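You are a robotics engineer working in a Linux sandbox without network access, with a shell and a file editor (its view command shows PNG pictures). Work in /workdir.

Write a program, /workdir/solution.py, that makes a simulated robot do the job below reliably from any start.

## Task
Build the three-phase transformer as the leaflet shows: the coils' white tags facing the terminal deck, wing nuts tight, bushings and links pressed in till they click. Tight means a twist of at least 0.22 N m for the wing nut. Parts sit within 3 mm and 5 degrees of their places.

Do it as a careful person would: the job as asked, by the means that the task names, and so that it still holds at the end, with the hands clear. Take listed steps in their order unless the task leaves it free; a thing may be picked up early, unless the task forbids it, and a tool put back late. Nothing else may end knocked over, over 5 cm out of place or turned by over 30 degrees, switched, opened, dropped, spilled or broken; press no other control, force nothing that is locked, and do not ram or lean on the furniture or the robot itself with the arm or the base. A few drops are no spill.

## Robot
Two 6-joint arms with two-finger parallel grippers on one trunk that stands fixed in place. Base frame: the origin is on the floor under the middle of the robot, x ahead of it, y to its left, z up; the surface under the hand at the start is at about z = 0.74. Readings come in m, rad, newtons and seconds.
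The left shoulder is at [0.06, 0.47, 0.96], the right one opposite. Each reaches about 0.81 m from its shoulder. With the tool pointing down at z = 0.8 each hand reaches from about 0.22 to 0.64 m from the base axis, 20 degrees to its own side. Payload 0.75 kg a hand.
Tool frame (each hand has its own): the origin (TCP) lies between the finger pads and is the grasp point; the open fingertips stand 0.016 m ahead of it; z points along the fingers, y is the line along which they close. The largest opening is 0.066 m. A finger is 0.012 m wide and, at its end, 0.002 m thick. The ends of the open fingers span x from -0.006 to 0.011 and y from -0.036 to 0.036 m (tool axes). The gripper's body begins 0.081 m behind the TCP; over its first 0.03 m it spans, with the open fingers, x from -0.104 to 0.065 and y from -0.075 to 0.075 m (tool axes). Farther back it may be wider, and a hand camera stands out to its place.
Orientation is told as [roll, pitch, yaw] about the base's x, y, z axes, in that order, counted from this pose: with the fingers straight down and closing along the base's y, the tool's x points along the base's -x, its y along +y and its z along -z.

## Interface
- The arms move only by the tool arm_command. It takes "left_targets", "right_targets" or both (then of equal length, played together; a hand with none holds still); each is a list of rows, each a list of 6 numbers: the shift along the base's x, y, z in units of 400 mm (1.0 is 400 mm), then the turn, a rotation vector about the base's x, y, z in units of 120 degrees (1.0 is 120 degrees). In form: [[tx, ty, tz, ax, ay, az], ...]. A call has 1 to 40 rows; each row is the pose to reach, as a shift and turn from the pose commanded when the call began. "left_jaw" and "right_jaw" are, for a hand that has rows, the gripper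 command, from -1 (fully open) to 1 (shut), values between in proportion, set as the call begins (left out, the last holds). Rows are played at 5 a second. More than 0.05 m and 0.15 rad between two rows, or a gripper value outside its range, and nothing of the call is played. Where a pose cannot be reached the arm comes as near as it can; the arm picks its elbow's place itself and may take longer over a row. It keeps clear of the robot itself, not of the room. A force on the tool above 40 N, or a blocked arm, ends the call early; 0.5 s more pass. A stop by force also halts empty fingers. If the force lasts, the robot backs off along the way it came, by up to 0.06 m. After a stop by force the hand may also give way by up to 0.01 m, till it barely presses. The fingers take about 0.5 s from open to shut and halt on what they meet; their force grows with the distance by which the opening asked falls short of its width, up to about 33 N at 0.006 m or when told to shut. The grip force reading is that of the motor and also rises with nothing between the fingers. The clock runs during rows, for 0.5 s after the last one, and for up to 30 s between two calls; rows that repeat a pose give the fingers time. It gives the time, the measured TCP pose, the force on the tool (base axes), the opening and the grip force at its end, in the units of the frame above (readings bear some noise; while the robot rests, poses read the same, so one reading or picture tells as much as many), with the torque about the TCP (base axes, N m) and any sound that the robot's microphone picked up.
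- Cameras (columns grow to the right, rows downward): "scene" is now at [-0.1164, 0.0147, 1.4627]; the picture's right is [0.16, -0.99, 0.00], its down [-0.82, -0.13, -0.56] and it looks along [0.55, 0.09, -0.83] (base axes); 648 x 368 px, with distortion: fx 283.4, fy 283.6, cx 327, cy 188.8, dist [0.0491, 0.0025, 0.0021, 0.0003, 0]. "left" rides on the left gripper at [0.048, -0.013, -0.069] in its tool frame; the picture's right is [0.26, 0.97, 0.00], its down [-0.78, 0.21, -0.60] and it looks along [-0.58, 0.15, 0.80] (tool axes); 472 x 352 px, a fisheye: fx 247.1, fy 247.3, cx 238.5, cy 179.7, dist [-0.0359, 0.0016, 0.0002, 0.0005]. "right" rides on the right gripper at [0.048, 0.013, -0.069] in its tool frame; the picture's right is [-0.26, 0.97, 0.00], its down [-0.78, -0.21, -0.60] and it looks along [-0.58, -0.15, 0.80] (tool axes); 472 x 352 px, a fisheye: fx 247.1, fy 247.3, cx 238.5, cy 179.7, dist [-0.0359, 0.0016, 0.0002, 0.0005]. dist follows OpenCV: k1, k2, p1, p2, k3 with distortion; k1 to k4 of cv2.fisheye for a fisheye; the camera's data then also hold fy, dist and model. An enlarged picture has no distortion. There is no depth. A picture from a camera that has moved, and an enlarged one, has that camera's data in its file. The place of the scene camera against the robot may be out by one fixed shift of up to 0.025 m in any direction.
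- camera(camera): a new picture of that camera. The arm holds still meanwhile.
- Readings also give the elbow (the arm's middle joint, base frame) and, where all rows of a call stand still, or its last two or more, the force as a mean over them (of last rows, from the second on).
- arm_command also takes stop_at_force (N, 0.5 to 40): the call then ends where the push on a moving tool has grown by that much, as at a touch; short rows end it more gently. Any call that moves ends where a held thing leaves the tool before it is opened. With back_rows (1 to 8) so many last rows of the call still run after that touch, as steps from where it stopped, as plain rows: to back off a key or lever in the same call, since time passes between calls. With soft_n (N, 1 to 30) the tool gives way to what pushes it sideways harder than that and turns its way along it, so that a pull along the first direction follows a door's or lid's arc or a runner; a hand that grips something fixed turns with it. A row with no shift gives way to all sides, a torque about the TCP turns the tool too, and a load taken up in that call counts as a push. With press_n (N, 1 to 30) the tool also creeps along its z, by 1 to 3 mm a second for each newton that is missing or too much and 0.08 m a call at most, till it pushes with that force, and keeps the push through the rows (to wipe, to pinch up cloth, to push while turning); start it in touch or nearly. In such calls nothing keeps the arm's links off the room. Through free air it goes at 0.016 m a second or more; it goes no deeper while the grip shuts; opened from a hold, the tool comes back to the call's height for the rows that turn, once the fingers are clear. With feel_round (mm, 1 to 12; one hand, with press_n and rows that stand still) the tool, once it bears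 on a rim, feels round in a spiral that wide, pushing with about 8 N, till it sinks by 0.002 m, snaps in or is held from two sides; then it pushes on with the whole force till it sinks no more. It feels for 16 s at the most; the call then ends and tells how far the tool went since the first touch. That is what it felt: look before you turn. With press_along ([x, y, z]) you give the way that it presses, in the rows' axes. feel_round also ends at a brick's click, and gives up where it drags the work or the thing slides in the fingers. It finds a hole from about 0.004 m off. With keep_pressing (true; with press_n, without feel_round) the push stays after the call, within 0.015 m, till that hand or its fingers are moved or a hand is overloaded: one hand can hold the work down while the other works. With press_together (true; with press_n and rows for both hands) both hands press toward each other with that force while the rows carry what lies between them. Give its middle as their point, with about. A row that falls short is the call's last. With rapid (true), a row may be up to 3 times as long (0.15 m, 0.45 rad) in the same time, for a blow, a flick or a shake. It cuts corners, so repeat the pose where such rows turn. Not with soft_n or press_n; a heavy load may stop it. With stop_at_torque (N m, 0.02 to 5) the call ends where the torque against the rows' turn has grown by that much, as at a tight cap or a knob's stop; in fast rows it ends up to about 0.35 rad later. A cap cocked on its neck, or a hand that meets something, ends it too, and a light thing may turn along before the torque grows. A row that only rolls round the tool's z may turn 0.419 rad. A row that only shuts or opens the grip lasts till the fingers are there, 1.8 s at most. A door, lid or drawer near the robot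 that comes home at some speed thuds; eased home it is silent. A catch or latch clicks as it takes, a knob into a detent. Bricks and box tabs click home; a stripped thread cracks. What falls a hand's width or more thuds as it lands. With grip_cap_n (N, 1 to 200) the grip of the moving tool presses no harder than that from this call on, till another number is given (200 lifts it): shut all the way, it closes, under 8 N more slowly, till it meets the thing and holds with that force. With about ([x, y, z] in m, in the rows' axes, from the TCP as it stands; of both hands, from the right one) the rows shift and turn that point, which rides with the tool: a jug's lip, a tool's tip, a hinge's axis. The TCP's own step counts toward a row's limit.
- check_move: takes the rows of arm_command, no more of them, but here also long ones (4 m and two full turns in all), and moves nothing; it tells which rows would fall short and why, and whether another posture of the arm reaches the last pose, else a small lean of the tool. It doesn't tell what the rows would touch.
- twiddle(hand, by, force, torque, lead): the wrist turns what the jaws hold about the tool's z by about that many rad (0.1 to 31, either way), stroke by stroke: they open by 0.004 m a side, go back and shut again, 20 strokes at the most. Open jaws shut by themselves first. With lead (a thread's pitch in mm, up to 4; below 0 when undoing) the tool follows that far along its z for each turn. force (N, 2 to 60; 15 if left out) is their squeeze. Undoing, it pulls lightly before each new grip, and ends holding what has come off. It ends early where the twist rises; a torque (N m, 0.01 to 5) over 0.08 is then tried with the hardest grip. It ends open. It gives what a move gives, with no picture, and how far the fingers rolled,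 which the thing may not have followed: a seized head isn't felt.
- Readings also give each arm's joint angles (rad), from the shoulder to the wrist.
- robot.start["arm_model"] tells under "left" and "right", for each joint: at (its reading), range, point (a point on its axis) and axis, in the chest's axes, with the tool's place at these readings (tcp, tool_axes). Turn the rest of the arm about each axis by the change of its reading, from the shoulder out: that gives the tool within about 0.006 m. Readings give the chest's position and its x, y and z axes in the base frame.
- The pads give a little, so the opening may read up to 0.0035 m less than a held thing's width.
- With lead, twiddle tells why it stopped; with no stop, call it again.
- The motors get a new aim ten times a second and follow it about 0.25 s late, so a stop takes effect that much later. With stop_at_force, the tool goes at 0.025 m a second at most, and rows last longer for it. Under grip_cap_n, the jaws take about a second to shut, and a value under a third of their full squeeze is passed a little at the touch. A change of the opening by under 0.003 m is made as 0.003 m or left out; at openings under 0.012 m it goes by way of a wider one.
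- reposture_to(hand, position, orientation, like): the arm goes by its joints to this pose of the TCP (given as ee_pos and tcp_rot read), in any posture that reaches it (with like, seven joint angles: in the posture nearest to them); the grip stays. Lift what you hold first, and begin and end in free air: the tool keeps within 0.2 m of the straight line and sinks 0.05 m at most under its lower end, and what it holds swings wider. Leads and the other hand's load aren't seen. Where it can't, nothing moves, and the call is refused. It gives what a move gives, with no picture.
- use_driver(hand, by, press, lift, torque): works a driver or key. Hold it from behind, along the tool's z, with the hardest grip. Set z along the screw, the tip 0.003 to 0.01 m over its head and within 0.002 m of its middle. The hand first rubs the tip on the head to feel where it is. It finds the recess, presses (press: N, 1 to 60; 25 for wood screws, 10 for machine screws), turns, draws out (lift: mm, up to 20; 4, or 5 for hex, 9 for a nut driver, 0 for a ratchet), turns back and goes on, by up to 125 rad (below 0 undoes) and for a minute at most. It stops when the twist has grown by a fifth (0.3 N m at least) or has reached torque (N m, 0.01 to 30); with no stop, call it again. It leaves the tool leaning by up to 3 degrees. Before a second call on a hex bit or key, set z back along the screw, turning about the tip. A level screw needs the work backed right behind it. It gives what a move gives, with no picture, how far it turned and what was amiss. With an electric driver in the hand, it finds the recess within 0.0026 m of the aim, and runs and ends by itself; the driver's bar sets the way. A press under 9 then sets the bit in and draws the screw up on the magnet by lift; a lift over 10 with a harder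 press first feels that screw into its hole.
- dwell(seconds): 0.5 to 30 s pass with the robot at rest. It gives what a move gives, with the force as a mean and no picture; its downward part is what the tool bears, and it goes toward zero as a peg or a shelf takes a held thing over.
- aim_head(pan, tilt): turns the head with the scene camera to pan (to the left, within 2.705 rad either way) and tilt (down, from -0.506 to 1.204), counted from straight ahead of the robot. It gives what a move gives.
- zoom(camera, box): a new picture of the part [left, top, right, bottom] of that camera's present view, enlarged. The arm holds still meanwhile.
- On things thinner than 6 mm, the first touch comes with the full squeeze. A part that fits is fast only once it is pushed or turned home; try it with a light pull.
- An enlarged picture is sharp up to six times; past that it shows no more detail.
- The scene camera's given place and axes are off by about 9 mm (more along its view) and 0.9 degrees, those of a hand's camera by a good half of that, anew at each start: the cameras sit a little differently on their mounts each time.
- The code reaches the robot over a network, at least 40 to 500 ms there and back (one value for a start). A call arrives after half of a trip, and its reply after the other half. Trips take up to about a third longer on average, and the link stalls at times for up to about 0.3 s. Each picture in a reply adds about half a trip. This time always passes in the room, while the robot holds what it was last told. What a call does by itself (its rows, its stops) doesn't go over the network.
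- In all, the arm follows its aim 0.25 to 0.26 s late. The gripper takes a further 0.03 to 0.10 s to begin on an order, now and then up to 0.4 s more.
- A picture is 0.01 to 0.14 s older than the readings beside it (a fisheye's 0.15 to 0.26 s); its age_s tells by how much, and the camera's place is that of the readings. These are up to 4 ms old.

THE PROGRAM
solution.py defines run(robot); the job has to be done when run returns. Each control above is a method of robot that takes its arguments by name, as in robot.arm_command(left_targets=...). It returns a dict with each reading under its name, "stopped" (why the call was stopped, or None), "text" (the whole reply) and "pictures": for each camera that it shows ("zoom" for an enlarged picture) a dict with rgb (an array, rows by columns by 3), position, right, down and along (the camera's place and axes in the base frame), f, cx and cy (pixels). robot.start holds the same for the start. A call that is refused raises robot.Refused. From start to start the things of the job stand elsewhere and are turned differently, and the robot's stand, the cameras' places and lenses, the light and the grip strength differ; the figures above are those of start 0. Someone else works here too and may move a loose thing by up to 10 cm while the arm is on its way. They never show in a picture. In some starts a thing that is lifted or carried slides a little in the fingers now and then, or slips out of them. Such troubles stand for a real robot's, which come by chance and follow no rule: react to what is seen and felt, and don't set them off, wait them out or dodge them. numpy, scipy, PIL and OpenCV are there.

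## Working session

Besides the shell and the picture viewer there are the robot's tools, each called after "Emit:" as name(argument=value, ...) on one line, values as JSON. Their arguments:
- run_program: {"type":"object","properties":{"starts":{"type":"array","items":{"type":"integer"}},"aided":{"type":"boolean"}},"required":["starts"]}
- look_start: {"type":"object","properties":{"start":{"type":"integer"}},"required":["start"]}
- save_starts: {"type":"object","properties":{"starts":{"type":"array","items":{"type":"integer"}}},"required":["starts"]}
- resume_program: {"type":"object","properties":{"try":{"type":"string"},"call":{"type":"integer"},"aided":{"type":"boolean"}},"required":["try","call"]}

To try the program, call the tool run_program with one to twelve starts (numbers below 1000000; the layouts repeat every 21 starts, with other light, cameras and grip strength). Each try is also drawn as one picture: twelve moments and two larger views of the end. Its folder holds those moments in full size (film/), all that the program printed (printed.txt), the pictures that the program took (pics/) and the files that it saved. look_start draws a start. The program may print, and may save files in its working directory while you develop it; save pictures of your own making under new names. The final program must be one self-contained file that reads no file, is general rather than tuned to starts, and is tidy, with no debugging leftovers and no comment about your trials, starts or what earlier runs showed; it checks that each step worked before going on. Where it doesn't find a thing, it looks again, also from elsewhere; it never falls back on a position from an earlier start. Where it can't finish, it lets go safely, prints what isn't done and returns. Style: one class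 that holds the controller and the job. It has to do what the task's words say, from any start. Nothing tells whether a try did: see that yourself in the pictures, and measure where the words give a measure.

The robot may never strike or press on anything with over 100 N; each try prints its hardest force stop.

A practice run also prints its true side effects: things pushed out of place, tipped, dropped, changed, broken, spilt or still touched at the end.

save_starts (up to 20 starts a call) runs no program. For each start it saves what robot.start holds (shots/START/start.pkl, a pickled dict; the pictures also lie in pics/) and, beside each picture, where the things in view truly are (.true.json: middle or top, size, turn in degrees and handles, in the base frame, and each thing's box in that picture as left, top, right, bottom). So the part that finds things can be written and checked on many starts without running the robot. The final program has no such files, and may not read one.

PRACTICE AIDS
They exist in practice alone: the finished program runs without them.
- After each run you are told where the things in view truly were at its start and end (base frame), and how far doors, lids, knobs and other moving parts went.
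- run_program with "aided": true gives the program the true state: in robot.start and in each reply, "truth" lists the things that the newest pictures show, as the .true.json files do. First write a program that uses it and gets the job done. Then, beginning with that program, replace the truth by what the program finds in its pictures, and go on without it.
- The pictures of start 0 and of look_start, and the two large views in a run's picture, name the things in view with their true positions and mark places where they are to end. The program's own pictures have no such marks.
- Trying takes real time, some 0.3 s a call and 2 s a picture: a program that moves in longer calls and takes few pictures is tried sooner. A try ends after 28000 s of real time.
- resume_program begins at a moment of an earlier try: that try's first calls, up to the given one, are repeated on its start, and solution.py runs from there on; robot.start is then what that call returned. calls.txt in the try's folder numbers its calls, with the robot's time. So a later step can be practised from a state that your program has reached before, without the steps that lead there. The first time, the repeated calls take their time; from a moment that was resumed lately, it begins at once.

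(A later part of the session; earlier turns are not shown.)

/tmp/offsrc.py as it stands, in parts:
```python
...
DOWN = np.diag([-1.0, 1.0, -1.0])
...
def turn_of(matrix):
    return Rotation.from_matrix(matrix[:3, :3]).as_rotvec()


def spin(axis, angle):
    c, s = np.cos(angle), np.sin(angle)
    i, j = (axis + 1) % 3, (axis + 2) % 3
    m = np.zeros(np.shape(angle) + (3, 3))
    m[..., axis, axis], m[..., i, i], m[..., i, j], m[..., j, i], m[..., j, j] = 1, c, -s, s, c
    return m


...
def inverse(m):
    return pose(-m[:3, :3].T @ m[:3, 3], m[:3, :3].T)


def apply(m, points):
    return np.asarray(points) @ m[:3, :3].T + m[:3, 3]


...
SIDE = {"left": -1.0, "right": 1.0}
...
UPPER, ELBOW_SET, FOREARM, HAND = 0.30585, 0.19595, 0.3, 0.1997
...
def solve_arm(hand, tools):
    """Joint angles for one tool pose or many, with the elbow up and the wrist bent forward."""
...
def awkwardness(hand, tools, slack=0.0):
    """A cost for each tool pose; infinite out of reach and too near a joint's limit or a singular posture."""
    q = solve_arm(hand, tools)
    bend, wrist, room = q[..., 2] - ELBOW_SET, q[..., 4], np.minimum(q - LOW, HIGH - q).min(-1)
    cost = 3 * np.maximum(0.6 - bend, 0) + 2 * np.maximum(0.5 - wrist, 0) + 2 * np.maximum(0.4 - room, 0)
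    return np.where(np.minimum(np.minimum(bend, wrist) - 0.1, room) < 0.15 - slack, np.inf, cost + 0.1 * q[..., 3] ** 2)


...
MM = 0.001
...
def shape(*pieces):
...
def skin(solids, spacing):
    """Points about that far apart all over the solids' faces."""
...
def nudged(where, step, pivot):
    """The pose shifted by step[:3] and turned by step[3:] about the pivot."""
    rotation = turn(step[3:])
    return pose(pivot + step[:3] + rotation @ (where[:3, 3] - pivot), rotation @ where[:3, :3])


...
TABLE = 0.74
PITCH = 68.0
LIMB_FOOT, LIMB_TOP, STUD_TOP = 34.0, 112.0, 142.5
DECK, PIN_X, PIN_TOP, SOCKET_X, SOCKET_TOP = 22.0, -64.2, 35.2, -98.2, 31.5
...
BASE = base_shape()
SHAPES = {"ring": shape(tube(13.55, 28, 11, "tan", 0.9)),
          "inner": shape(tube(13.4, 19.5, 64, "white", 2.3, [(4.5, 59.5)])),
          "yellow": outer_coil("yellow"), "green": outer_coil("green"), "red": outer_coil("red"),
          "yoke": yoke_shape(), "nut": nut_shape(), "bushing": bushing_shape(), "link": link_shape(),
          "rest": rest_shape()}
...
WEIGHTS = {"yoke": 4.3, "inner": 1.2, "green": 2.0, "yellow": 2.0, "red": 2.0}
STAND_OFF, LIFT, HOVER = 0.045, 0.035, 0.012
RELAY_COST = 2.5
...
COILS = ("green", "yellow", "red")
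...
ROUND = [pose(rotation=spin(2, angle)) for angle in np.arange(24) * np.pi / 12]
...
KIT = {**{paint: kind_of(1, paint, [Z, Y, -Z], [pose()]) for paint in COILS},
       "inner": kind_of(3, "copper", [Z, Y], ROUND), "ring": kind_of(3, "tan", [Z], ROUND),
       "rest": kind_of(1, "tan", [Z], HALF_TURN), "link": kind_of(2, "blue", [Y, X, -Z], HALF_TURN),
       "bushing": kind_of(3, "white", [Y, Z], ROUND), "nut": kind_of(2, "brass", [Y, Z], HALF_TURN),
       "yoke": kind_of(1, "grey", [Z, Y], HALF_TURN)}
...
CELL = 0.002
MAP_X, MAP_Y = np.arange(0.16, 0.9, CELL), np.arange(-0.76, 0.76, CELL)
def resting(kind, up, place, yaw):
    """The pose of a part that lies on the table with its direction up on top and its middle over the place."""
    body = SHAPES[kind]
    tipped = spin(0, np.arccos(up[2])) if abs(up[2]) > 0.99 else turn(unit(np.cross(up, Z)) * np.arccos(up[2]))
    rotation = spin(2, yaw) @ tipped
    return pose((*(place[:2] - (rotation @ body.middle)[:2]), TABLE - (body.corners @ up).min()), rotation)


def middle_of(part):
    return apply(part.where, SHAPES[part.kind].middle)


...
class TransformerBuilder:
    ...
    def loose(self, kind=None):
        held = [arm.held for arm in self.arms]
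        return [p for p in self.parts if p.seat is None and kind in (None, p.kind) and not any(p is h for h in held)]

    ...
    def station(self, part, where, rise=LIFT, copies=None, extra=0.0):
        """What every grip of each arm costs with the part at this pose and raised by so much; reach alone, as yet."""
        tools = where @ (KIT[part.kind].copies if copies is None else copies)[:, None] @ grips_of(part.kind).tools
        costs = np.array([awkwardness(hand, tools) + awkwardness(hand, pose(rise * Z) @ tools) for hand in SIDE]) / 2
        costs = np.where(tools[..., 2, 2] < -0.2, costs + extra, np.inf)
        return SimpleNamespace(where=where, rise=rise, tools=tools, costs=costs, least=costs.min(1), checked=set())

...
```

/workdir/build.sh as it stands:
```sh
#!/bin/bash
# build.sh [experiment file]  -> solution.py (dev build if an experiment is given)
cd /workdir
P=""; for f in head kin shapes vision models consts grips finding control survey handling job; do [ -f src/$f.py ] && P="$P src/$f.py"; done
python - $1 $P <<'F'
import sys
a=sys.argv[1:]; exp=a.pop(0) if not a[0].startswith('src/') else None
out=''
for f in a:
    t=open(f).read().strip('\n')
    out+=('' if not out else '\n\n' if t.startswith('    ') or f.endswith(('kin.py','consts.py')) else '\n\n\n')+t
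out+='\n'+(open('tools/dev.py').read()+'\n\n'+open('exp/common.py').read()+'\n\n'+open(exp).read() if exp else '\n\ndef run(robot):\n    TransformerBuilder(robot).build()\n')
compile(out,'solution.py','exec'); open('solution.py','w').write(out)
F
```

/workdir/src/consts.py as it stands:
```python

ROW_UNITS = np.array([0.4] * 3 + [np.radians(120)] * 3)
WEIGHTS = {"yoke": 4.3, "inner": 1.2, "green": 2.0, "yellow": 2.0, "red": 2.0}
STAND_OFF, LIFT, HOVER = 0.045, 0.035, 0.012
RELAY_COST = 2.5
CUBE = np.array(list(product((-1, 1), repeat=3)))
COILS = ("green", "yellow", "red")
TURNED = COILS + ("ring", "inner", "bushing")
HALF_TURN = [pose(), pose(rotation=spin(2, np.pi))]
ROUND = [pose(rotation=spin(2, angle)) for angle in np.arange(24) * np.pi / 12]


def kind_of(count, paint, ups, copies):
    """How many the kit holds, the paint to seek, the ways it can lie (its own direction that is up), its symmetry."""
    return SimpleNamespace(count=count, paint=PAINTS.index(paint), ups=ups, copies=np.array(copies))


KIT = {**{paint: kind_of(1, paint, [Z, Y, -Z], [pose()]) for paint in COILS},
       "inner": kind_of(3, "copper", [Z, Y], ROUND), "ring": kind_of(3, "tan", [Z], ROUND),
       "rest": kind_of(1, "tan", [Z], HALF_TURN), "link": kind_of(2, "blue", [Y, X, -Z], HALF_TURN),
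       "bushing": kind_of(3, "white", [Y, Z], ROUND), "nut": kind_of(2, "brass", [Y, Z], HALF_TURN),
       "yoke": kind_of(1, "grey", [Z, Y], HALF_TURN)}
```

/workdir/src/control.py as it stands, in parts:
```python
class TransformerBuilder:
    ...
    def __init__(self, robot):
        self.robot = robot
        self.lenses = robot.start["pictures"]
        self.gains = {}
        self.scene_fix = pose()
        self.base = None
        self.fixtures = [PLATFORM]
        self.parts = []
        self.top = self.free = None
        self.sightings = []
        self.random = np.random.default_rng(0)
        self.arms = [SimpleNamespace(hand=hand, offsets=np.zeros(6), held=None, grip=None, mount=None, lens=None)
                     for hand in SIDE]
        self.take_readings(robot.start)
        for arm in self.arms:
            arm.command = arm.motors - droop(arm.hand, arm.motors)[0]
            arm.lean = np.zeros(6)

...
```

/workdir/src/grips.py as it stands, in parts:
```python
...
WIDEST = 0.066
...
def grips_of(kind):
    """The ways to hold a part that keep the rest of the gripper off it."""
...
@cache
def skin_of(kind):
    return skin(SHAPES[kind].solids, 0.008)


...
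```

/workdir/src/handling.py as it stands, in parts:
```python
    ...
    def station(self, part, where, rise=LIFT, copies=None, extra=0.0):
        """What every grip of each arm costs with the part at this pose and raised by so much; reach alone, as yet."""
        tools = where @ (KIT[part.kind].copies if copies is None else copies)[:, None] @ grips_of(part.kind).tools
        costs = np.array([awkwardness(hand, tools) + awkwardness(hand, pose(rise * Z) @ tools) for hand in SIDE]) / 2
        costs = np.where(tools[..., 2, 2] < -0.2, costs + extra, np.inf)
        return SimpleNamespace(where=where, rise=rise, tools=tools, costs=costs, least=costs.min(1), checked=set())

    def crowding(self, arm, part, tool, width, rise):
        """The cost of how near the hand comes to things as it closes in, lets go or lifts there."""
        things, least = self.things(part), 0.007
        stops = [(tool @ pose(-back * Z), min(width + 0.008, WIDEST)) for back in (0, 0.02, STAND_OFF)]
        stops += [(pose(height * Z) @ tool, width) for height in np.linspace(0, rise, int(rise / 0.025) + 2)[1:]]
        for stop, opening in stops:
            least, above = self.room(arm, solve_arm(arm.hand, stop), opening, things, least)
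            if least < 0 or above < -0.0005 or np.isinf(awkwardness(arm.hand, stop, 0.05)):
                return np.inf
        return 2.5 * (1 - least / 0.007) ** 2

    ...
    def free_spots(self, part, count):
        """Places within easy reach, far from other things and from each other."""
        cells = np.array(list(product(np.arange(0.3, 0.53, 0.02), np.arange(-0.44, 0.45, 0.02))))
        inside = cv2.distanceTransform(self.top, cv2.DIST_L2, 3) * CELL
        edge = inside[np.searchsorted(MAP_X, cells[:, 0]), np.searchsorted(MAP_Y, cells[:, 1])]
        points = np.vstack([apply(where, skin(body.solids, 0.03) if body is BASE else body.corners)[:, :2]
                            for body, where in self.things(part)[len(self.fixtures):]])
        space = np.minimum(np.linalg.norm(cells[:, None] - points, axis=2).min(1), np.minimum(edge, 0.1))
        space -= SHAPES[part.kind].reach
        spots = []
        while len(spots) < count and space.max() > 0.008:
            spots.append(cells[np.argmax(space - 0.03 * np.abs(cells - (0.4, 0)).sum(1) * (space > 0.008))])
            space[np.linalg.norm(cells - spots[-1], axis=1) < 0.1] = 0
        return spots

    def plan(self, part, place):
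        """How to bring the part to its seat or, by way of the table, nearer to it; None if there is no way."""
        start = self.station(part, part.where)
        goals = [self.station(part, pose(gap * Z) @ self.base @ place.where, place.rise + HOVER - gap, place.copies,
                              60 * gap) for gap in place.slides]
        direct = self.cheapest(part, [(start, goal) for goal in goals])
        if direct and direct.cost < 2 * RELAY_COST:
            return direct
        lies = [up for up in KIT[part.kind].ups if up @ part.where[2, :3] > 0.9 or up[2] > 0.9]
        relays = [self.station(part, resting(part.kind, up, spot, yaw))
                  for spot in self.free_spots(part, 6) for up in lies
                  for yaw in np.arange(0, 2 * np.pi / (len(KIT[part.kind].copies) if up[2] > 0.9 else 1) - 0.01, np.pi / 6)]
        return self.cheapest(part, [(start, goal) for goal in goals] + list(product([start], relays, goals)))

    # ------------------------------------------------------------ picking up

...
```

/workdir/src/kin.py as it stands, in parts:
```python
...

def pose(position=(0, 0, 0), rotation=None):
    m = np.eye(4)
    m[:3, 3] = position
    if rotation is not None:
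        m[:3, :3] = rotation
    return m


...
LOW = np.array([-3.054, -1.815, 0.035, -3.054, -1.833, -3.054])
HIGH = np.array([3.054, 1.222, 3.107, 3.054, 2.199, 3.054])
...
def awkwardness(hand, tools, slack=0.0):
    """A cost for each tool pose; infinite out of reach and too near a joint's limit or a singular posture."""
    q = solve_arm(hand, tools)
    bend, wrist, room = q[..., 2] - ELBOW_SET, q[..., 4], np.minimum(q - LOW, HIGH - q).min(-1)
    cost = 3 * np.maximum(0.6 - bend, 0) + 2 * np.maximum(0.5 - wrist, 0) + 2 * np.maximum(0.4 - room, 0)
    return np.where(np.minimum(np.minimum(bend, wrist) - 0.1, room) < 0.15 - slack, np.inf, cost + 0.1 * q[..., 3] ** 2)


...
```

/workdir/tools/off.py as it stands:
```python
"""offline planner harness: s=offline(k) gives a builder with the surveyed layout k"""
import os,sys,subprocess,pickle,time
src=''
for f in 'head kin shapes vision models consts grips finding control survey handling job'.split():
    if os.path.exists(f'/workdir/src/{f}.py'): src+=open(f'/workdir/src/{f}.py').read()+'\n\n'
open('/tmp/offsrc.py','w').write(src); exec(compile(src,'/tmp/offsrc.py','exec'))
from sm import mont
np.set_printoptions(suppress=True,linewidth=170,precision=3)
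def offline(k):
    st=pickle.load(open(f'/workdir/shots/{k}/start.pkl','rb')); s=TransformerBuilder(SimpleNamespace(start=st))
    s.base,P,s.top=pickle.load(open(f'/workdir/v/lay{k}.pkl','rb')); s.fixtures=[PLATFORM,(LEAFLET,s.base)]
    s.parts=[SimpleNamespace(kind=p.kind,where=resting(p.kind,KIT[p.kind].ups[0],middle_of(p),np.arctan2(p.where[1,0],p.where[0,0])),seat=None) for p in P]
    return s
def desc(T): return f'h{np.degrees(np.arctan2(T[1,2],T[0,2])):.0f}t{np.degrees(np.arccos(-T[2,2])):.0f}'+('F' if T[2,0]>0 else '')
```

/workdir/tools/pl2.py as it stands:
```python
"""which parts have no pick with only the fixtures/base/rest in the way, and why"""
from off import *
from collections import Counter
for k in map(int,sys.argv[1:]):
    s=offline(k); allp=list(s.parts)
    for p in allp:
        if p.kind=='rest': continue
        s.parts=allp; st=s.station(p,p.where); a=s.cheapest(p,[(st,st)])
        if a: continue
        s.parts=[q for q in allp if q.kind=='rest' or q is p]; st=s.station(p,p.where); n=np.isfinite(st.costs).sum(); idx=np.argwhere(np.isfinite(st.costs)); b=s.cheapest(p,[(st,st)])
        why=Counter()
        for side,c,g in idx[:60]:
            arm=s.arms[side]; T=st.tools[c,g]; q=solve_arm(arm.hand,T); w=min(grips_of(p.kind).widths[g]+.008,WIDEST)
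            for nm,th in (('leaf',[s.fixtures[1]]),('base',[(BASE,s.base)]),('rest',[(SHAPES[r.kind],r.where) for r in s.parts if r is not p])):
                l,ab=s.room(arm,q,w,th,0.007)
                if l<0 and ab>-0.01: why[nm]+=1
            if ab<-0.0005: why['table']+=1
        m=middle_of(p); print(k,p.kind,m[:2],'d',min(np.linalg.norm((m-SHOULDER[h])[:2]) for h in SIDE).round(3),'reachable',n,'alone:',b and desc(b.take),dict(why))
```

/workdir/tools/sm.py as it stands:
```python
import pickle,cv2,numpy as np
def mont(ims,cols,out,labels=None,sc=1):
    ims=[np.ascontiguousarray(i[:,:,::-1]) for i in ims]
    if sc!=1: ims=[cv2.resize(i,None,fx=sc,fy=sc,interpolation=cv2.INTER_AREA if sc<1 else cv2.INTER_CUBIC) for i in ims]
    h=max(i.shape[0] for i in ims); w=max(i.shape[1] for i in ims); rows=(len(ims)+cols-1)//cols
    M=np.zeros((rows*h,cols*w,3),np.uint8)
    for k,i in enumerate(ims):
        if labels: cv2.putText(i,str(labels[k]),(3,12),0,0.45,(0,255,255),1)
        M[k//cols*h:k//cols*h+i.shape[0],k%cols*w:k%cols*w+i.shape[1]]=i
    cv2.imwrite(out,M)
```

```bash
cd /workdir/tools && cat > _a.py <<'E'
from off import *
s=offline(6); p=[p for p in s.parts if p.kind=='green'][0]; st=s.station(p,p.where); T=st.tools[0]
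print(len(T),sorted(set(np.degrees(np.arccos(-T[:,2,2])).round().astype(int).tolist())))
q=solve_arm('left',T); ok=(q[:,2]-ELBOW_SET>0.2)&(T[:,2,2]<-0.2)
for t,qq in list(zip(T[ok],q[ok]))[:20]: print(desc(t),qq,t[:3,3])
E
python _a.py 2>&1 | cut -c1-200 | head -30
```

```text
864 [5, 15, 25, 35, 45, 55, 65, 75, 85, 95, 105, 115, 125, 135, 145, 155, 165, 175]
h-38t75F [0.049 1.232 0.919 1.945 0.637 0.937] [0.765 0.325 0.787]
h-38t65F [0.061 1.185 0.886 1.548 0.536 1.317] [0.766 0.324 0.789]
h-38t55F [0.079 1.184 0.77  1.02  0.556 1.836] [0.766 0.324 0.791]
h-38t45F [0.1   1.266 0.503 0.578 0.757 2.282] [0.767 0.324 0.793]
h-23t75F [0.138 1.15  1.102 2.571 0.478 0.449] [0.764 0.322 0.787]
h-23t65F [0.144 1.103 1.064 2.13  0.272 0.885] [0.764 0.322 0.789]
h-23t55F [0.152 1.096 0.954 0.95  0.248 2.063] [0.765 0.322 0.791]
h-23t45F [0.162 1.149 0.741 0.349 0.506 2.665] [0.765 0.321 0.793]
h-8t75F [ 0.239  1.137  1.133 -2.911  0.446 -0.182] [0.763 0.319 0.787]
h-8t65F [ 0.236  1.089  1.094 -2.658  0.196 -0.433] [0.763 0.319 0.789]
h-8t55F [ 0.233  1.082  0.983 -0.592  0.142 -2.499] [0.764 0.319 0.791]
h-8t45F [ 0.229  1.133  0.775 -0.15   0.455 -2.941] [0.765 0.319 0.793]
h7t75F [ 0.335  1.186  1.021 -2.191  0.555 -0.745] [0.763 0.316 0.787]
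h7t65F [ 0.325  1.139  0.985 -1.745  0.412 -1.18 ] [0.763 0.316 0.789]
h7t55F [ 0.311  1.135  0.873 -1.035  0.414 -1.885] [0.764 0.316 0.791]
h7t45F [ 0.294  1.196  0.645 -0.515  0.625 -2.405] [0.765 0.316 0.793]
h22t75F [ 0.412  1.327  0.713 -1.677  0.77  -1.164] [0.764 0.313 0.787]
h22t65F [ 0.397  1.281  0.683 -1.348  0.716 -1.463] [0.764 0.313 0.789]
h22t55F [ 0.376  1.296  0.538 -0.956  0.765 -1.844] [0.765 0.314 0.791]
h-38t45 [ 0.103  1.294  0.434  0.554  0.79  -0.825] [0.769 0.321 0.797]
```

```bash
cd /workdir && python - <<'E'
import re
p='src/kin.py'; t=open(p).read()
t=t.replace('''def pose(position=(0, 0, 0), rotation=None):
    m = np.eye(4)
    m[:3, 3] = position
    if rotation is not None:
        m[:3, :3] = rotation
    return m
''','''def pose(position=(0, 0, 0), rotation=np.eye(3)):
    m = np.zeros(max(np.shape(position)[:-1], rotation.shape[:-2]) + (4, 4))
    m[..., :3, :3], m[..., :3, 3], m[..., 3, 3] = rotation, position, 1
    return m
''')
t=t.replace('''    bend, wrist, room = q[..., 2] - ELBOW_SET, q[..., 4], np.minimum(q - LOW, HIGH - q).min(-1)
''','''    bend, wrist = q[..., 2] - ELBOW_SET, q[..., 4]
    room = (np.minimum(q - LOW, HIGH - q) * [1, 4, 1, 1, 1, 1]).min(-1)
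''')
open(p,'w').write(t)
E
cd tools && time python pl2.py 0 1 2 3 4 5 6 7 8 9 2>&1 | cut -c1-170; cat pl1.py | cut -c1-250
```

```text
0 red [ 0.643 -0.013] d 0.741 reachable 6 alone: None {'base': 4, 'table': 2}
0 bushing [ 0.629 -0.204] d 0.628 reachable 80 alone: None {'table': 49, 'leaf': 1, 'base': 15}
1 link [ 0.478 -0.513] d 0.42 reachable 23 alone: None {'rest': 20, 'table': 5}
2 yoke [ 0.633 -0.092] d 0.686 reachable 0 alone: None {}
3 inner [0.671 0.032] d 0.752 reachable 2 alone: None {}
4 yoke [ 0.693 -0.215] d 0.682 reachable 0 alone: None {}
6 yoke [ 0.643 -0.143] d 0.668 reachable 0 alone: None {}
7 yoke [ 0.687 -0.393] d 0.631 reachable 0 alone: None {}
8 yoke [ 0.73 -0.29] d 0.694 reachable 0 alone: None {}
from off import *
for k in map(int,sys.argv[1:]):
    s=offline(k); t0=time.time(); out=[]
    for place in seats_in_order():
        ms=[m for m in (s.plan(p,place) for p in s.loose(place.kind)) if m]
        p=(s.loose(place.kind) or [None])[0]
        if p is None: continue
        gs=[s.station(p,pose(g*Z)@s.base@place.where,place.rise+HOVER-g,place.copies,60*g) for g in place.slides]
        ok=s.cheapest(p,[(g,g) for g in gs]); gap=ok and round((ok.end-s.base@place.where)[2,3]*1000)
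        if not ms:
            st=s.station(p,p.where); pk=s.cheapest(p,[(st,st)])
            out.append(f'{place.kind[:3]}:NONE(seat {ok and ok.arm.hand[0]+desc(ok.put)}, pick {pk and pk.arm.hand[0]+desc(pk.take)} {middle_of(p)[:2]})')
        else:
            m=min(ms,key=lambda m:m.cost); p=m.part; out.append(f'{place.kind[:3]}{m.cost-RELAY_COST:.0f}'+('' if m.direct else 'v')+(f'd{gap}' if gap else ''))
        if p: p.where=s.base@place.where; p.seat=place
    print(k,' '.join(out),f't{time.time()-t0:.0f}',flush=True)
real	0m5.183s
user	0m5.286s
sys	0m0.052s
```

```bash
cd /workdir && python - <<'E'
t=open('src/handling.py').read()
i=t.index('    # ------------------------------------------------------------ picking up')
open('src/handling.py','w').write(t[i:])
t=open('build.sh').read(); open('build.sh','w').write(t.replace('survey handling job','survey planning handling mounting job'))
t=open('tools/off.py').read(); open('tools/off.py','w').write(t.replace('survey handling job','survey planning handling mounting job'))
t=open('src/grips.py').read()
i=t.index('@cache\ndef skin_of')
t=t[:i]+'''@cache
def skin_of(kind, spacing=0.008):
    return skin(SHAPES[kind].solids, spacing)


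def rough_pinches(tools, part):
    """Centre these tool poses on a part; returns them with the widths that they meet and how unsure each hold is."""
    middle, points = middle_of(part), apply(part.where, skin_of(part.kind, 0.0015 + 0.025 * SHAPES[part.kind].reach))
    points = points[np.linalg.norm((points - middle)[:, :2], axis=1) < 0.045]
    local = (points - tools[:, None, :3, 3]).astype(np.float32) @ tools[:, :3, :3].astype(np.float32)
    back = 0.016 - local[..., 2]
    inside = np.where(back < 0.036, np.minimum(back, 0.005 + 0.3 * back - np.abs(local[..., 0] - 0.0025)), -1)
    reaches, slopes, touches = [], [], []
    for side in (1, -1):
        rim, pad, core = (np.where(inside > margin, side * local[..., 1] - 0.095 * back, -1)
                          for margin in (-0.0015, 0.0, 0.003))
        near = pad > pad.max(1, keepdims=True) - 0.0007
        reaches.append(pad.max(1))
        slopes.append((rim.max(1) - core.max(1)) / 0.0045)
        touches.append((local * near[..., None]).sum(1) / near.sum(1, keepdims=True))
    widths, slope = reaches[0] + reaches[1], np.maximum(*slopes)
    skew = np.linalg.norm((touches[0] - touches[1])[:, ::2], axis=1) / np.maximum(widths, 0.005)
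    held = (tools @ pose((touches[0] + touches[1]) / 2))[:, :3, 3]
    lever = np.linalg.norm((held - middle)[:, :2], axis=1) * WEIGHTS.get(part.kind, 0.5)
    sound = (widths > 0.01) & (widths < 0.0595) & (slope < 0.7) & (skew < 1.1) & (lever < 0.06)
    return (tools @ pose(np.outer(reaches[0] - reaches[1], Y) / 2), widths,
            np.where(sound, 2 * sum(slopes) + 2 * skew + 25 * lever, np.inf))


def seat(kind, x, y, z, entry, yaw=None, releases=((0, 0),)):
    """A part's place on the base and the height of what it is threaded over (mm).

    It may be let go in any of the listed ways: so many mm short of its place and leaning by so many degrees.
    """
    where = pose(np.array([x, y, z]) * MM, spin(2, yaw or 0.0))
    ways = [SimpleNamespace(where=nudged(where, np.radians([0, 0, 0, 0, -lean, 0]), apply(where, 0.003 * Z)),
                            gap=gap * MM, lean=lean, cost=0.06 * gap + 0.15 * lean) for gap, lean in releases]
    return SimpleNamespace(kind=kind, where=where, rise=(entry - z) * MM, releases=ways,
                           mouth=((LIMB_TOP if x == 0 and z < LIMB_TOP else entry) - z) * MM,
                           copies=np.array(ROUND) if yaw is None else KIT[kind].copies)


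def seats_in_order():
    limbs = [(0, LIMB_TOP), (PITCH, STUD_TOP), (-PITCH, STUD_TOP)]
    slides = [(gap, 0) for gap in (0, 15, 30, 45, 60)]
    return ([seat("ring", 0, y, LIMB_FOOT, top, None, slides) for y, top in limbs]
            + [seat("inner", 0, y, LIMB_FOOT + 11, top, None, slides[:4]) for y, top in limbs]
            + [seat(kind, 0, y, LIMB_FOOT + 11, top, np.pi, slides[:4]) for kind, (y, top) in zip(COILS, limbs)]
            + [seat("yoke", 0, 0, LIMB_TOP, STUD_TOP, np.pi / 2, [(0, 0), (19, 5), (22, 10), (24, 15), (25, 20)])]
            + [seat("nut", 0, y, LIMB_TOP + 21, STUD_TOP) for y in (PITCH, -PITCH)]
            + [seat("bushing", PIN_X, y, DECK, PIN_TOP) for y in (0, PITCH, -PITCH)]
            + [seat("link", SOCKET_X, y, SOCKET_TOP, SOCKET_TOP + 8.3, np.pi / 2) for y in (34, -34)])
'''
open('src/grips.py','w').write(t)
t=open('src/control.py').read()
t=t.replace("        self.parts = []\n        self.top = self.free = None\n","        self.parts = []\n        self.seats = seats_in_order()\n        self.top = None\n")
open('src/control.py','w').write(t)
E
cat > src/planning.py <<'E'
    # ------------------------------------------------------------ planning

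    def open_seats(self, kinds=KIT):
        return [place for place in self.seats if place.kind in kinds and not any(p.seat is place for p in self.parts)]

    @staticmethod
    def station(part, where, rise=LIFT, copies=None, release=None):
        """What every grip of each arm costs with the part at this pose and raised by so much; reach alone, as yet."""
        tools = where @ (KIT[part.kind].copies if copies is None else copies)[:, None] @ grips_of(part.kind).tools
        costs = np.array([awkwardness(hand, tools) + awkwardness(hand, pose(rise * Z) @ tools) for hand in SIDE]) / 2
        costs = np.where(tools[..., 2, 2] < -0.2, costs + (release.cost if release else 0), np.inf)
        return SimpleNamespace(where=where, rise=rise, release=release, tools=tools, costs=costs, least=costs.min(1),
                               checked=set())

    def seat_stations(self, part, place):
        return [self.station(part, pose(way.gap * Z) @ self.base @ way.where, place.rise + HOVER - way.gap, place.copies,
                             way) for way in place.releases]

    def crowding(self, arm, things, tool, width, rise=LIFT):
        """The cost of how near the hand comes to things as it closes in, lets go or lifts there."""
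        least = 0.007
        stops = [(tool @ pose(-back * Z), min(width + 0.008, WIDEST)) for back in (0, 0.02, STAND_OFF)]
        stops += [(pose(height * Z) @ tool, width) for height in np.linspace(0, rise, int(rise / 0.025) + 2)[1:]]
        for stop, opening in stops:
            least, above = self.room(arm, solve_arm(arm.hand, stop), opening, things, least)
            if least < 0 or above < -0.0005 or np.isinf(awkwardness(arm.hand, stop, 0.05)):
                return np.inf
        return 2.5 * (1 - least / 0.007) ** 2

    def cheapest(self, part, ways):
        """The first move of the cheapest of these chains of stations, or None."""
        grips, things = grips_of(part.kind), self.things(part)
        while True:
            legs = [[a.least + b.least + grips.costs for a, b in zip(way, way[1:])] for way in ways]
            totals = [sum(leg.min() + RELAY_COST for leg in way) for way in legs]
            ways = [way for way, total in zip(ways, totals) if total < np.inf]
            if not ways:
                return None
            legs = [leg for leg, total in zip(legs, totals) if total < np.inf]
            best = int(np.argmin([total for total in totals if total < np.inf]))
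            chosen, settled = [], True
            for i, leg in enumerate(legs[best]):
                side, grip = np.unravel_index(np.argmin(leg), leg.shape)
                for place in ways[best][i:i + 2]:
                    copy = np.argmin(place.costs[side, :, grip])
                    arm, tool, width = self.arms[side], place.tools[copy, grip], grips.widths[grip]
                    chosen.append((arm, tool, width))
                    if (side, copy, grip) not in place.checked:
                        place.checked.add((side, copy, grip))
                        place.costs[side, copy, grip] += self.crowding(arm, things, tool, width, place.rise)
                        place.least[side, grip], settled = place.costs[side, :, grip].min(), False
            if settled:
                (arm, take, width), end = chosen[0], ways[best][1]
                return SimpleNamespace(cost=min(totals), part=part, arm=arm, take=take, put=chosen[1][1], width=width,
                                       end=end.where, release=end.release, rough=False)

    def free_spots(self, part, count):
        """Places within easy reach, far from other things and from each other."""
        cells = np.array(list(product(np.arange(0.3, 0.53, 0.02), np.arange(-0.5, 0.51, 0.02))))
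        inside = cv2.distanceTransform(self.top, cv2.DIST_L2, 3) * CELL
        edge = inside[np.searchsorted(MAP_X, cells[:, 0]), np.searchsorted(MAP_Y, cells[:, 1])]
        points = np.vstack([apply(where, skin(body.solids, 0.03) if body is BASE else body.corners)[:, :2]
                            for body, where in self.things(part)[len(self.fixtures):]])
        space = np.minimum(np.linalg.norm(cells[:, None] - points, axis=2).min(1), np.minimum(edge, 0.12))
        space -= SHAPES[part.kind].reach
        spots = []
        while len(spots) < count and space.max() > 0.008:
            spots.append(cells[np.argmax(space - 0.04 * np.abs(cells - (0.4, 0)).sum(1) * (space > 0.008))])
            space[np.linalg.norm(cells - spots[-1], axis=1) < 0.1] = 0
        return spots

    def plan(self, part, place):
        """How to bring the part to its seat or, by way of the table, nearer to it; None if there is no way."""
        start, goals = self.station(part, part.where), self.seat_stations(part, place)
        direct = self.cheapest(part, [(start, goal) for goal in goals])
        if direct and direct.cost < 2 * RELAY_COST:
            return direct
        lies = [up for up in KIT[part.kind].ups if up @ part.where[2, :3] > 0.9 or up[2] > 0.9]
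        relays = [self.station(part, resting(part.kind, up, spot, yaw))
                  for spot in self.free_spots(part, 6) for up in lies
                  for yaw in np.arange(0, 2 * np.pi / (len(KIT[part.kind].copies) if up[2] > 0.9 else 1) - 0.01, np.pi / 6)]
        return self.cheapest(part, [(start, goal) for goal in goals] + list(product([start], relays, goals)))

    def rough_grip(self, part, things):
        """The best grip of any slant that can take the part from among these things, or None."""
        body, middle, offers = SHAPES[part.kind], middle_of(part), []
        heights = apply(part.where, body.corners)[:, 2] - middle[2]
        for arm in self.arms:
            yaw, roll, tilt = self.random.uniform((-np.pi, -0.6, -1.3), (np.pi, 0.6, 1.3), (150000, 3)).T
            axes = spin(2, yaw) @ spin(0, roll) @ spin(1, tilt) @ DOWN
            pads = middle + self.random.uniform((-0.012, -0.012, heights.min()), (0.012, 0.012, heights.max()), axes.shape[:2])
            tools = pose(pads - axes @ (0.0025, 0, 0.01), axes)
            effort = (awkwardness(arm.hand, tools) + awkwardness(arm.hand, pose(LIFT * Z) @ tools)) / 2
            within = np.nonzero(np.isfinite(effort))[0][:8000]
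            for batch in np.split(within, np.arange(500, len(within), 500)):
                offers += [(cost + extra, arm, tool, width) for extra, tool, width, cost
                           in zip(effort[batch], *rough_pinches(tools[batch], part)) if cost < np.inf]
        best = SimpleNamespace(cost=np.inf)
        for cost, arm, tool, width in sorted(offers, key=lambda offer: offer[0]):
            if cost < best.cost and min(self.room(arm, solve_arm(arm.hand, tool), min(width + 0.008, WIDEST),
                                                  [(body, part.where)], 0.002)) > -0.0005:
                cost += self.crowding(arm, things, tool, width)
                if cost < best.cost:
                    best = SimpleNamespace(cost=cost, part=part, arm=arm, take=tool, width=width, release=None, rough=True)
        return best if best.cost < np.inf else None

    def choose_spot(self, move, lies):
        """Complete a move that ends on the table, with the part lying in one of these ways; None if there is no room."""
        part, arm, things, offers = move.part, move.arm, self.things(move.part), []
        goals = np.min([goal.least for goal in self.seat_stations(part, self.open_seats([part.kind])[0])], 0)
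        for lie, spot, yaw in product(lies, self.free_spots(part, 6), np.arange(12) * np.pi / 6):
            middle, low = apply(lie, SHAPES[part.kind].middle), apply(lie, SHAPES[part.kind].corners)[:, 2].min()
            end = nudged(lie, np.r_[spot - middle[:2], TABLE - low, 0, 0, yaw], middle)
            put, onward = end @ inverse(part.where) @ move.take, self.station(part, end).least
            effort = awkwardness(arm.hand, np.array([put, pose(LIFT * Z) @ put])).mean()
            offers.append((effort + min((onward + goals).min(), 2 * RELAY_COST + onward.min()), end, put))
        least = np.inf
        for cost, end, put in sorted(offers, key=lambda offer: offer[0]):
            if cost < least:
                cost += self.crowding(arm, things, pose(0.001 * Z) @ put, move.width)
                if cost < least:
                    least, move.end, move.put = cost, end, put
        return move if least < np.inf else None

    def plan_shift(self, part, depth=2):
        """A move that takes the part to a roomy place, or else one that clears a part out of its way; or None."""
        move = self.rough_grip(part, self.things(part))
        if move or depth == 0:
            return move and self.choose_spot(move, [part.where])
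        movable = [p for p in self.loose() if p is not part and p.kind != "rest"]
        wanted = self.rough_grip(part, [thing for thing in self.things(part) if not any(thing[1] is p.where for p in movable)])
        for other in movable if wanted else ():
            if np.isinf(self.crowding(wanted.arm, [(SHAPES[other.kind], other.where)], wanted.take, wanted.width)):
                return self.plan_shift(other, depth - 1)
        return None

    def next_move(self, place):
        """The best move toward filling this seat, or None."""
        parts = self.loose(place.kind)
        moves = [move for move in (self.plan(part, place) for part in parts) if move]
        moves = moves or [move for move in map(self.plan_shift, parts) if move]
        return min(moves, key=lambda move: move.cost, default=None)

    def hemmed_in(self, part):
        """Whether the parts that go onto the base before this one would make it hard to take."""
        order = [place.kind for place in self.seats]
        coming = [(SHAPES[place.kind], self.base @ place.where) for place in self.seats[:order.index(part.kind)]]
        fixed = self.fixtures + [(BASE, self.base)]
        if not coming or np.linalg.norm(middle_of(part) - self.base[:3, 3]) > 0.2:
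            return False
        now, later = self.rough_grip(part, fixed), self.rough_grip(part, fixed + coming)
        return now is not None and (later is None or later.cost > now.cost + 1.5)
E
cat > tools/pl1.py <<'E'
"""dry run of the whole plan on the offline layouts"""
from off import *
for k in map(int,sys.argv[1:]):
    s=offline(k); t0=time.time(); out=[]
    for p in [p for p in s.loose() if p.kind!='rest' and s.hemmed_in(p)]:
        m=s.plan_shift(p); out.append(f'EARLY {p.kind}:'+(f'{m.part.kind}{m.cost:.1f}' if m else 'none'))
        if m: m.part.where=m.end
    for place in s.seats:
        o=place.kind[:3]
        for i in range(6):
            m=s.next_move(place)
            if m is None:
                p=(s.loose(place.kind) or [None])[0]
                if p: gs=s.seat_stations(p,place); ok=s.cheapest(p,[(g,g) for g in gs]); o+=f':NONE(seat {ok and ok.arm.hand[0]+desc(ok.put)} {middle_of(p)[:2]})'; p.where=s.base@place.where; p.seat=place
                break
            if m.rough: o+=f'[R {m.part.kind[:3]} {m.cost:.1f} {desc(m.take)} r{np.degrees(np.arcsin(m.take[2,1])):.0f} w{m.width*1000:.0f}]'
            elif not m.release: o+='v'
            if m.release:
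                o+=f'{m.cost-RELAY_COST:.0f}'+(f'd{m.release.gap*1000:.0f}' if m.release.gap else '')+(f'({desc(m.put)} L{m.release.lean} b{solve_arm(m.arm.hand,m.put)[2]-ELBOW_SET:.2f})' if place.kind=='yoke' else ''); m.part.where=s.base@place.where; m.part.seat=place; break
            m.part.where=m.end
        out.append(o)
    print(k,' '.join(out),f't{time.time()-t0:.0f}',flush=True)
E
cd tools && (timeout 550 python pl1.py 0 1 2 3 4 > /tmp/o1 2>&1 & timeout 550 python pl1.py 5 6 7 8 9 > /tmp/o2 2>&1; wait); cat /tmp/o1 /tmp/o2 | cut -c1-600
```

```text
0 rin1d15 rin1 rinv0 inn2d30 inn0 innv0 grev0 yel1d15 red:NONE(seat rh45t25 [ 0.643 -0.013]) yok0(h90t45 L0 b0.71) nut0 nut1 bus0 bus0 bus[R bus 0.4 h78t45F r-16 w42]0 lin0 lin0 t22
1 rinv0 rinv1d15 rinv2 inn0 inn0 innv0 grev1 yelv0 red0 yok0(h90t15F L0 b0.69) nut0 nutv0 bus0 bus0 bus0 lin1 lin[R lin 0.9 h137t14F r14 w35]0 t18
2 rin0 rin0 rin2d15 inn0 inn0 inn0 gre1 yel2d30 red0 yok[R yok 1.2 h66t41 r-10 w24]0(h-90t35 L0 b0.73) nutv0 nutv0 bus0 busv0 busv0 linv0 linv0 t17
3 rin1d15 rinv2d15 rinv0 inn0 inn0 inn[R inn 1.1 h-18t61 r-2 w38]0 grev0 yelv1d15 redv0 yokv1(h90t55 L0 b0.51) nut0 nutv0 bus0 bus0 bus0 lin0 lin1 t20
4 rin4d60 rin1d15 rinv0 inn0 inn0 innv0 gre2d30 yel1d15 redv0 yok[R yok 2.0 h40t26 r-23 w26]5d24(h80t56 L15 b0.41) nut0 nut0 bus0 bus0 bus0 lin0 linv0 t27
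5 rinv2d15 rin0 rinv0 inn0 inn0 inn2d30 gre1d15 yel0 red2d30 yok3d19(h83t35F L5 b0.38) nut0 nut0 bus0 bus0 bus1 lin0 lin0 t31
6 rin1d15 rin0 rinv0 inn0 inn0 inn1d15 grev0 yel0 redv0 yok[R yok 1.6 h58t26F r15 w27]1(h-90t55 L0 b0.55) nut0 nut0 bus0 bus1 busv0 lin1 linv0 t14
7 rin1d15 rin0 rinv0 inn0 inn0 innv0 grev0 yel0 redv0 yok[R yok 1.0 h57t33 r-6 w24]0(h90t45 L0 b0.71) nut0 nut0 bus0 bus0 bus0 lin0 lin0 t9
8 rin1d15 rin0 rinv0 inn0 inn0 inn1d15 grev0 yel0 red1d15 yok[R yok 2.7 h-15t40 r16 w27]3d19(h87t55 L5 b0.40) nut0 nut0 bus0 bus0 bus0 linv0 lin t12
9 rin1d15 rin0 rin4d60 inn0 inn0 inn0 gre1 yel0 red1d15 yok7d25(h64t40F L20 b0.50) nut0 nut0 bus0 bus1 busv0 lin0 lin0 t11
```

```bash
cd /workdir && python - <<'E'
t=open('src/grips.py').read()
t=t.replace('''def rough_pinches(tools, part):
    """Centre these tool poses on a part; returns them with the widths that they meet and how unsure each hold is."""''','''def rough_pinches(tools, part, span):
    """Centre these tool poses on what lies within span of them; returns them, the widths and how unsure each hold is."""''')
t=t.replace('''    inside = np.where(back < 0.036, np.minimum(back, 0.005 + 0.3 * back - np.abs(local[..., 0] - 0.0025)), -1)
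''','''    inside = np.minimum(back, 0.005 + 0.3 * back - np.abs(local[..., 0] - 0.0025))
    inside[(back > 0.036) | (np.abs(local[..., 1]) > span)] = -1
''')
t=t.replace("(widths > 0.01) &","(widths > 0.005) &")
t=t.replace("cost=0.06 * gap + 0.15 * lean)","cost=0.06 * gap + 0.4 * lean + 3 * (lean > 0))")
open('src/grips.py','w').write(t)
t=open('src/planning.py').read()
i=t.index("    def rough_grip("); j=t.index("    def choose_spot(")
t=t[:i]+'''    def rough_offers(self, arm, part, by_wall):
        """Many tool poses of any slant that pinch the part, or a hollow part's wall: cost, pose and width of each."""
        corners, count = apply(part.where, SHAPES[part.kind].corners), 150000
        yaw, roll, tilt = self.random.uniform((-np.pi, -0.6, -1.3), (np.pi, 0.6, 1.3), (count, 3)).T
        axes = spin(2, yaw) @ spin(0, roll) @ spin(1, tilt) @ DOWN
        pads = middle_of(part) + self.random.uniform(-0.012, 0.012, (count, 3))
        pads[:, 2] = self.random.uniform(corners[:, 2].max() - 0.025, corners[:, 2].max(), count)
        pads += axes[:, :, 1] * self.random.choice((-1, 1), (count, 1)) * by_wall * WALLS.get(part.kind, 0)
        tools = pose(pads - axes @ (0.0025, 0, 0.01), axes)
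        effort = (awkwardness(arm.hand, tools) + awkwardness(arm.hand, pose(LIFT * Z) @ tools)) / 2 + by_wall
        within = np.nonzero(np.isfinite(effort))[0][:8000]
        return [(cost + extra, tool, width) for batch in np.split(within, np.arange(500, len(within), 500))
                for extra, tool, width, cost in zip(effort[batch], *rough_pinches(tools[batch], part, 0.014 if by_wall else 1))
                if cost < np.inf]

    def rough_grip(self, part, things):
        """The best grip that can take the part from among these things, or None; closing may drag the part aside."""
        best, itself = SimpleNamespace(cost=np.inf), [(SHAPES[part.kind], part.where)]
        for by_wall, arm in product((False, True)[:1 + (part.kind in WALLS)], self.arms):
            offers = self.rough_offers(arm, part, by_wall) if best.cost > 2 * by_wall else []
            for (cost, tool, width), aside in product(sorted(offers, key=lambda offer: offer[0]), ASIDES):
                cost, tool, span = cost + 60 * abs(aside), tool @ pose(aside * Y), width + 2 * abs(aside)
                if cost < best.cost and span < 0.0595 and min(self.room(
                        arm, solve_arm(arm.hand, tool), min(span + 0.008, WIDEST), itself, 0.002)) > -0.0005:
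                    cost += self.crowding(arm, things, tool, span)
                    if cost < best.cost:
                        best = SimpleNamespace(cost=cost, part=part, arm=arm, take=tool, width=width, aside=aside,
                                               release=None, rough=True)
        return best if best.cost < np.inf else None

'''+t[j:]
t=t.replace("end=end.where, release=end.release, rough=False)","aside=0.0, end=end.where, release=end.release, rough=False)")
t=t.replace("put, onward = end @ inverse(part.where) @ move.take, self.station(part, end).least","put = end @ inverse(part.where) @ move.take @ pose(-move.aside * Y)\n            onward = self.station(part, end).least")
open('src/planning.py','w').write(t)
t=open('src/consts.py').read()
t=t.replace("RELAY_COST = 2.5\n","RELAY_COST = 2.5\nASIDES = (0.0, 0.012, -0.012, 0.024, -0.024)\n")
t=t.replace('''TURNED = COILS''','''WALLS = {"ring": 0.0208, "inner": 0.0165, **dict.fromkeys(COILS, 0.0248)}
TURNED = COILS''')
open('src/consts.py','w').write(t)
E
cd tools && cat > _a.py <<'E'
from off import *
s=offline(0); p=[p for p in s.parts if p.kind=='red'][0]
for w in (False,True):
  for arm in s.arms:
    t0=time.time(); o=s.rough_offers(arm,p,w); print(w,arm.hand,len(o),time.time()-t0)
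for i in range(3):
    t0=time.time(); m=s.rough_grip(p,s.things(p)); print(m and (m.cost,m.arm.hand,desc(m.take),np.degrees(np.arcsin(m.take[2,1])),m.width,m.aside,apply(m.take,(0.0025,0,0.016))-middle_of(p)),time.time()-t0)
E
python _a.py 2>&1 | cut -c1-200 | tail
```

```text
False left 53 0.4455122947692871
False right 658 0.9177854061126709
True left 159 0.261751651763916
True right 1688 1.0051381587982178
None 9.009060621261597
None 8.279250621795654
None 8.14386248588562
```

```bash
cd /workdir
cd tools && cat > _a.py <<'E'
from off import *
from collections import Counter
s=offline(0); p=[p for p in s.parts if p.kind=='red'][0]; arm=s.arms[0]; print(middle_of(p),s.base[:3,3],turn_of(s.base))
o=sum([s.rough_offers(arm,p,True) for _ in range(3)],[]); R=[]
for (c,t,w),aside in product(o,ASIDES):
    t=t@pose(aside*Y); q=solve_arm('left',t); op=min(w+2*abs(aside)+.008,WIDEST)
    me=s.room(arm,q,op,[(SHAPES['red'],p.where)],0.002)[0]
    if me<-0.0005: continue
    r=[s.room(arm,q,op,[th],0.01)[0] for th in s.things(p)]
    R.append((min(r),int(np.argmin(r)),c,desc(t),np.degrees(np.arcsin(t[2,1])).round(),w.round(4),aside,((apply(t,(0.0025,0,0.016))-middle_of(p))*1000).round(),s.crowding(arm,s.things(p),t,op-.008)))
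print(len(o),len(R))
for r in sorted(R,key=lambda r:-r[0])[:10]: print(*r)
E
python _a.py 2>&1 | cut -c1-200 | tail -13
```

```text
[ 0.643 -0.013  0.768] [ 0.57 -0.08  0.74] [0. 0. 0.]
501 278
0.003793345927717756 2 4.685825531186075 h-47t42F -34.0 0.0109 -0.024 [-2.  8. 27.] inf
0.0005193553479747688 2 4.612287378392123 h-15t68 -13.0 0.0087 -0.024 [-7.  1. 25.] inf
-0.000761538368873097 2 4.7519905182098165 h-17t62 -19.0 0.0137 -0.024 [-6.  0. 25.] inf
-0.0009197694905721766 2 4.685825531186075 h-47t42F -34.0 0.0109 -0.012 [-12.   9.  20.] inf
-0.0020634237713783267 2 5.392828447781445 h-14t61 16.0 0.0127 -0.024 [-8.  2. 17.] inf
-0.0026805411377008133 2 5.497003214280667 h-18t61 1.0 0.0097 -0.024 [-5.  1. 11.] inf
-0.003021909419269564 2 4.254397045187007 h-61t62 -2.0 0.0151 0.024 [-0.  8. 20.] inf
-0.00309533169556244 2 4.866388058708883 h-20t62 -5.0 0.0092 -0.024 [-5.  1. 15.] inf
-0.0031023419757474106 2 5.125282118367068 h-22t62 -4.0 0.0113 -0.024 [-8.  1.  7.] inf
-0.003137163856069161 2 5.880290893209484 h-21t50F 6.0 0.0123 0.024 [-5. -0. 22.] inf
```

```bash
cd /workdir/tools && cat > _a.py <<'E'
from off import *
s=offline(0); p=[p for p in s.parts if p.kind=='red'][0]; arm=s.arms[0]
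o=sum([s.rough_offers(arm,p,True) for _ in range(6)],[]); R=[]
for (c,t,w),aside in product(o,ASIDES):
    t=t@pose(aside*Y); d=apply(t,(0.0025,0,0.016))-middle_of(p)
    if d[:2]@[0.64,0.77]<0.02: continue
    q=solve_arm('left',t); op=min(w+2*abs(aside)+.008,WIDEST)
    me=s.room(arm,q,op,[(SHAPES['red'],p.where)],0.002)[0]
    r=[s.room(arm,q,op,[th],0.01)[0] for th in s.things(p)]
    R.append((min(min(r),me),round(me*1000,1),round(min(r)*1000,1),int(np.argmin(r)),round(c,1),desc(t),np.degrees(np.arcsin(t[2,1])).round(),w.round(4),aside,(d*1000).round()))
print(len(o),len(R))
for r in sorted(R,key=lambda r:-r[0])[:12]: print(*r[1:])
E
python _a.py 2>&1 | cut -c1-200 | tail -13
```

```text
1055 1294
-1.8 -2.2 2 5.5 h-36t51 -21.0 0.0157 0.0 [ 7. 21. 16.]
-2.3 3.6 2 5.4 h-41t52 -9.0 0.0159 0.012 [15. 29. 17.]
-2.6 0.2 2 5.3 h-36t52 -10.0 0.0125 0.012 [11. 33. 17.]
-2.7 1.0 3 5.1 h-38t55 7.0 0.0107 0.024 [27. 38. 30.]
-2.8 0.4 2 4.9 h-30t52 2.0 0.0121 0.012 [12. 33. 24.]
-2.8 0.3 2 4.9 h-30t52 2.0 0.0121 0.0 [ 6. 22. 24.]
-2.9 -2.2 3 5.5 h-47t56F 22.0 0.0162 0.0 [10. 19. 17.]
-2.1 -2.9 3 5.2 h-32t50 -18.0 0.0114 0.012 [ 5. 34. 15.]
-3.1 -2.5 2 4.1 h-27t55 8.0 0.0077 0.024 [25. 41. 29.]
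-3.2 5.6 2 5.1 h-38t55 7.0 0.0107 0.0 [11. 20. 27.]
-3.2 6.2 2 5.1 h-38t55 7.0 0.0107 0.012 [19. 29. 28.]
-3.3 2.5 2 5.0 h-32t53 0.0 0.0123 0.0 [ 4. 23. 24.]
```

```bash
cd /workdir && python - <<'E'
t=open('src/planning.py').read()
i=t.index("    def rough_offers("); j=t.index("    def choose_spot(")
t=t[:i]+'''    def rough_offers(self, arm, part, by_wall):
        """Many tool poses of any slant that pinch the part, or a hollow part's wall: cost, pose and width of each."""
        top, count, tools = apply(part.where, SHAPES[part.kind].corners)[:, 2].max(), 40000, np.zeros((0, 4, 4))
        for _ in range(25):
            yaw, roll, tilt = self.random.uniform((-np.pi, -0.6, -1.3), (np.pi, 0.6, 1.3), (count, 3)).T
            axes = spin(2, yaw) @ spin(0, roll) @ spin(1, tilt) @ DOWN
            pads = middle_of(part) + self.random.uniform(-0.012, 0.012, (count, 3))
            pads += axes[:, :, 1] * self.random.choice((-1, 1), (count, 1)) * by_wall * WALLS.get(part.kind, 0)
            pads[:, 2] = self.random.uniform(max(top - 0.02, TABLE + 0.003), top, count)
            drawn = pose(pads - axes @ (0.0025, 0, 0.01), axes)
            tools = np.concatenate([tools, drawn[np.isfinite(awkwardness(arm.hand, drawn))]])
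            if len(tools) > 6000:
                break
        offers = []
        for batch in np.split(tools, np.arange(500, len(tools), 500)):
            batch, widths, costs = rough_pinches(batch, part, 0.014 if by_wall else 1)
            costs += (awkwardness(arm.hand, batch) + awkwardness(arm.hand, pose(LIFT * Z) @ batch)) / 2 + by_wall
            offers += [offer for offer in zip(costs, batch, widths) if offer[0] < np.inf]
        return sorted(offers, key=lambda offer: offer[0])

    def rough_grip(self, part, things):
        """The best grip that can take the part from among these things, or None; closing may drag the part aside."""
        best, itself = SimpleNamespace(cost=np.inf), [(SHAPES[part.kind], part.where)]
        for by_wall, arm in product((False, True)[:1 + (part.kind in WALLS)], self.arms):
            offers = self.rough_offers(arm, part, by_wall) if best.cost > 3 * by_wall else []
            for (cost, tool, width), aside in product(offers, ASIDES):
                cost, tool, span = cost + 60 * abs(aside), tool @ pose(aside * Y), width + 2 * abs(aside)
                if cost >= best.cost or span > 0.0595:
                    continue
                touch = -min(self.room(arm, solve_arm(arm.hand, tool), min(span + 0.008, WIDEST), itself, 0.001))
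                if touch < (0.0035 if by_wall else 0.0005):
                    cost += 500 * max(touch, 0) + self.crowding(arm, things, tool, span)
                    if cost < best.cost:
                        best = SimpleNamespace(cost=cost, part=part, arm=arm, take=tool, width=width, aside=aside,
                                               release=None, rough=True)
        return best if best.cost < np.inf else None

'''+t[j:]
open('src/planning.py','w').write(t)
E
cd tools && cat > _a.py <<'E'
from off import *
s=offline(0); p=[p for p in s.parts if p.kind=='red'][0]
for i in range(3):
    t0=time.time(); m=s.rough_grip(p,s.things(p)); print(m and (m.cost,m.arm.hand,desc(m.take),np.degrees(np.arcsin(m.take[2,1])),m.width,m.aside,apply(m.take,(0.0025,0,0.016))-middle_of(p)),time.time()-t0)
E
python _a.py 2>&1 | cut -c1-220 | tail
```

```text
(np.float64(5.040532418035793), 'left', 'h-51t55', np.float64(-18.27662975379953), np.float32(0.014531311), 0.0, array([0.007, 0.021, 0.024])) 14.723212480545044
(np.float64(6.462187200901027), 'left', 'h-44t53', np.float64(-15.454139454612676), np.float32(0.01081647), 0.0, array([0.012, 0.02 , 0.025])) 24.263100385665894
(np.float64(5.851022420718761), 'left', 'h-47t53', np.float64(-8.812104677641033), np.float32(0.011675291), 0.0, array([0.009, 0.021, 0.025])) 18.055689573287964
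```

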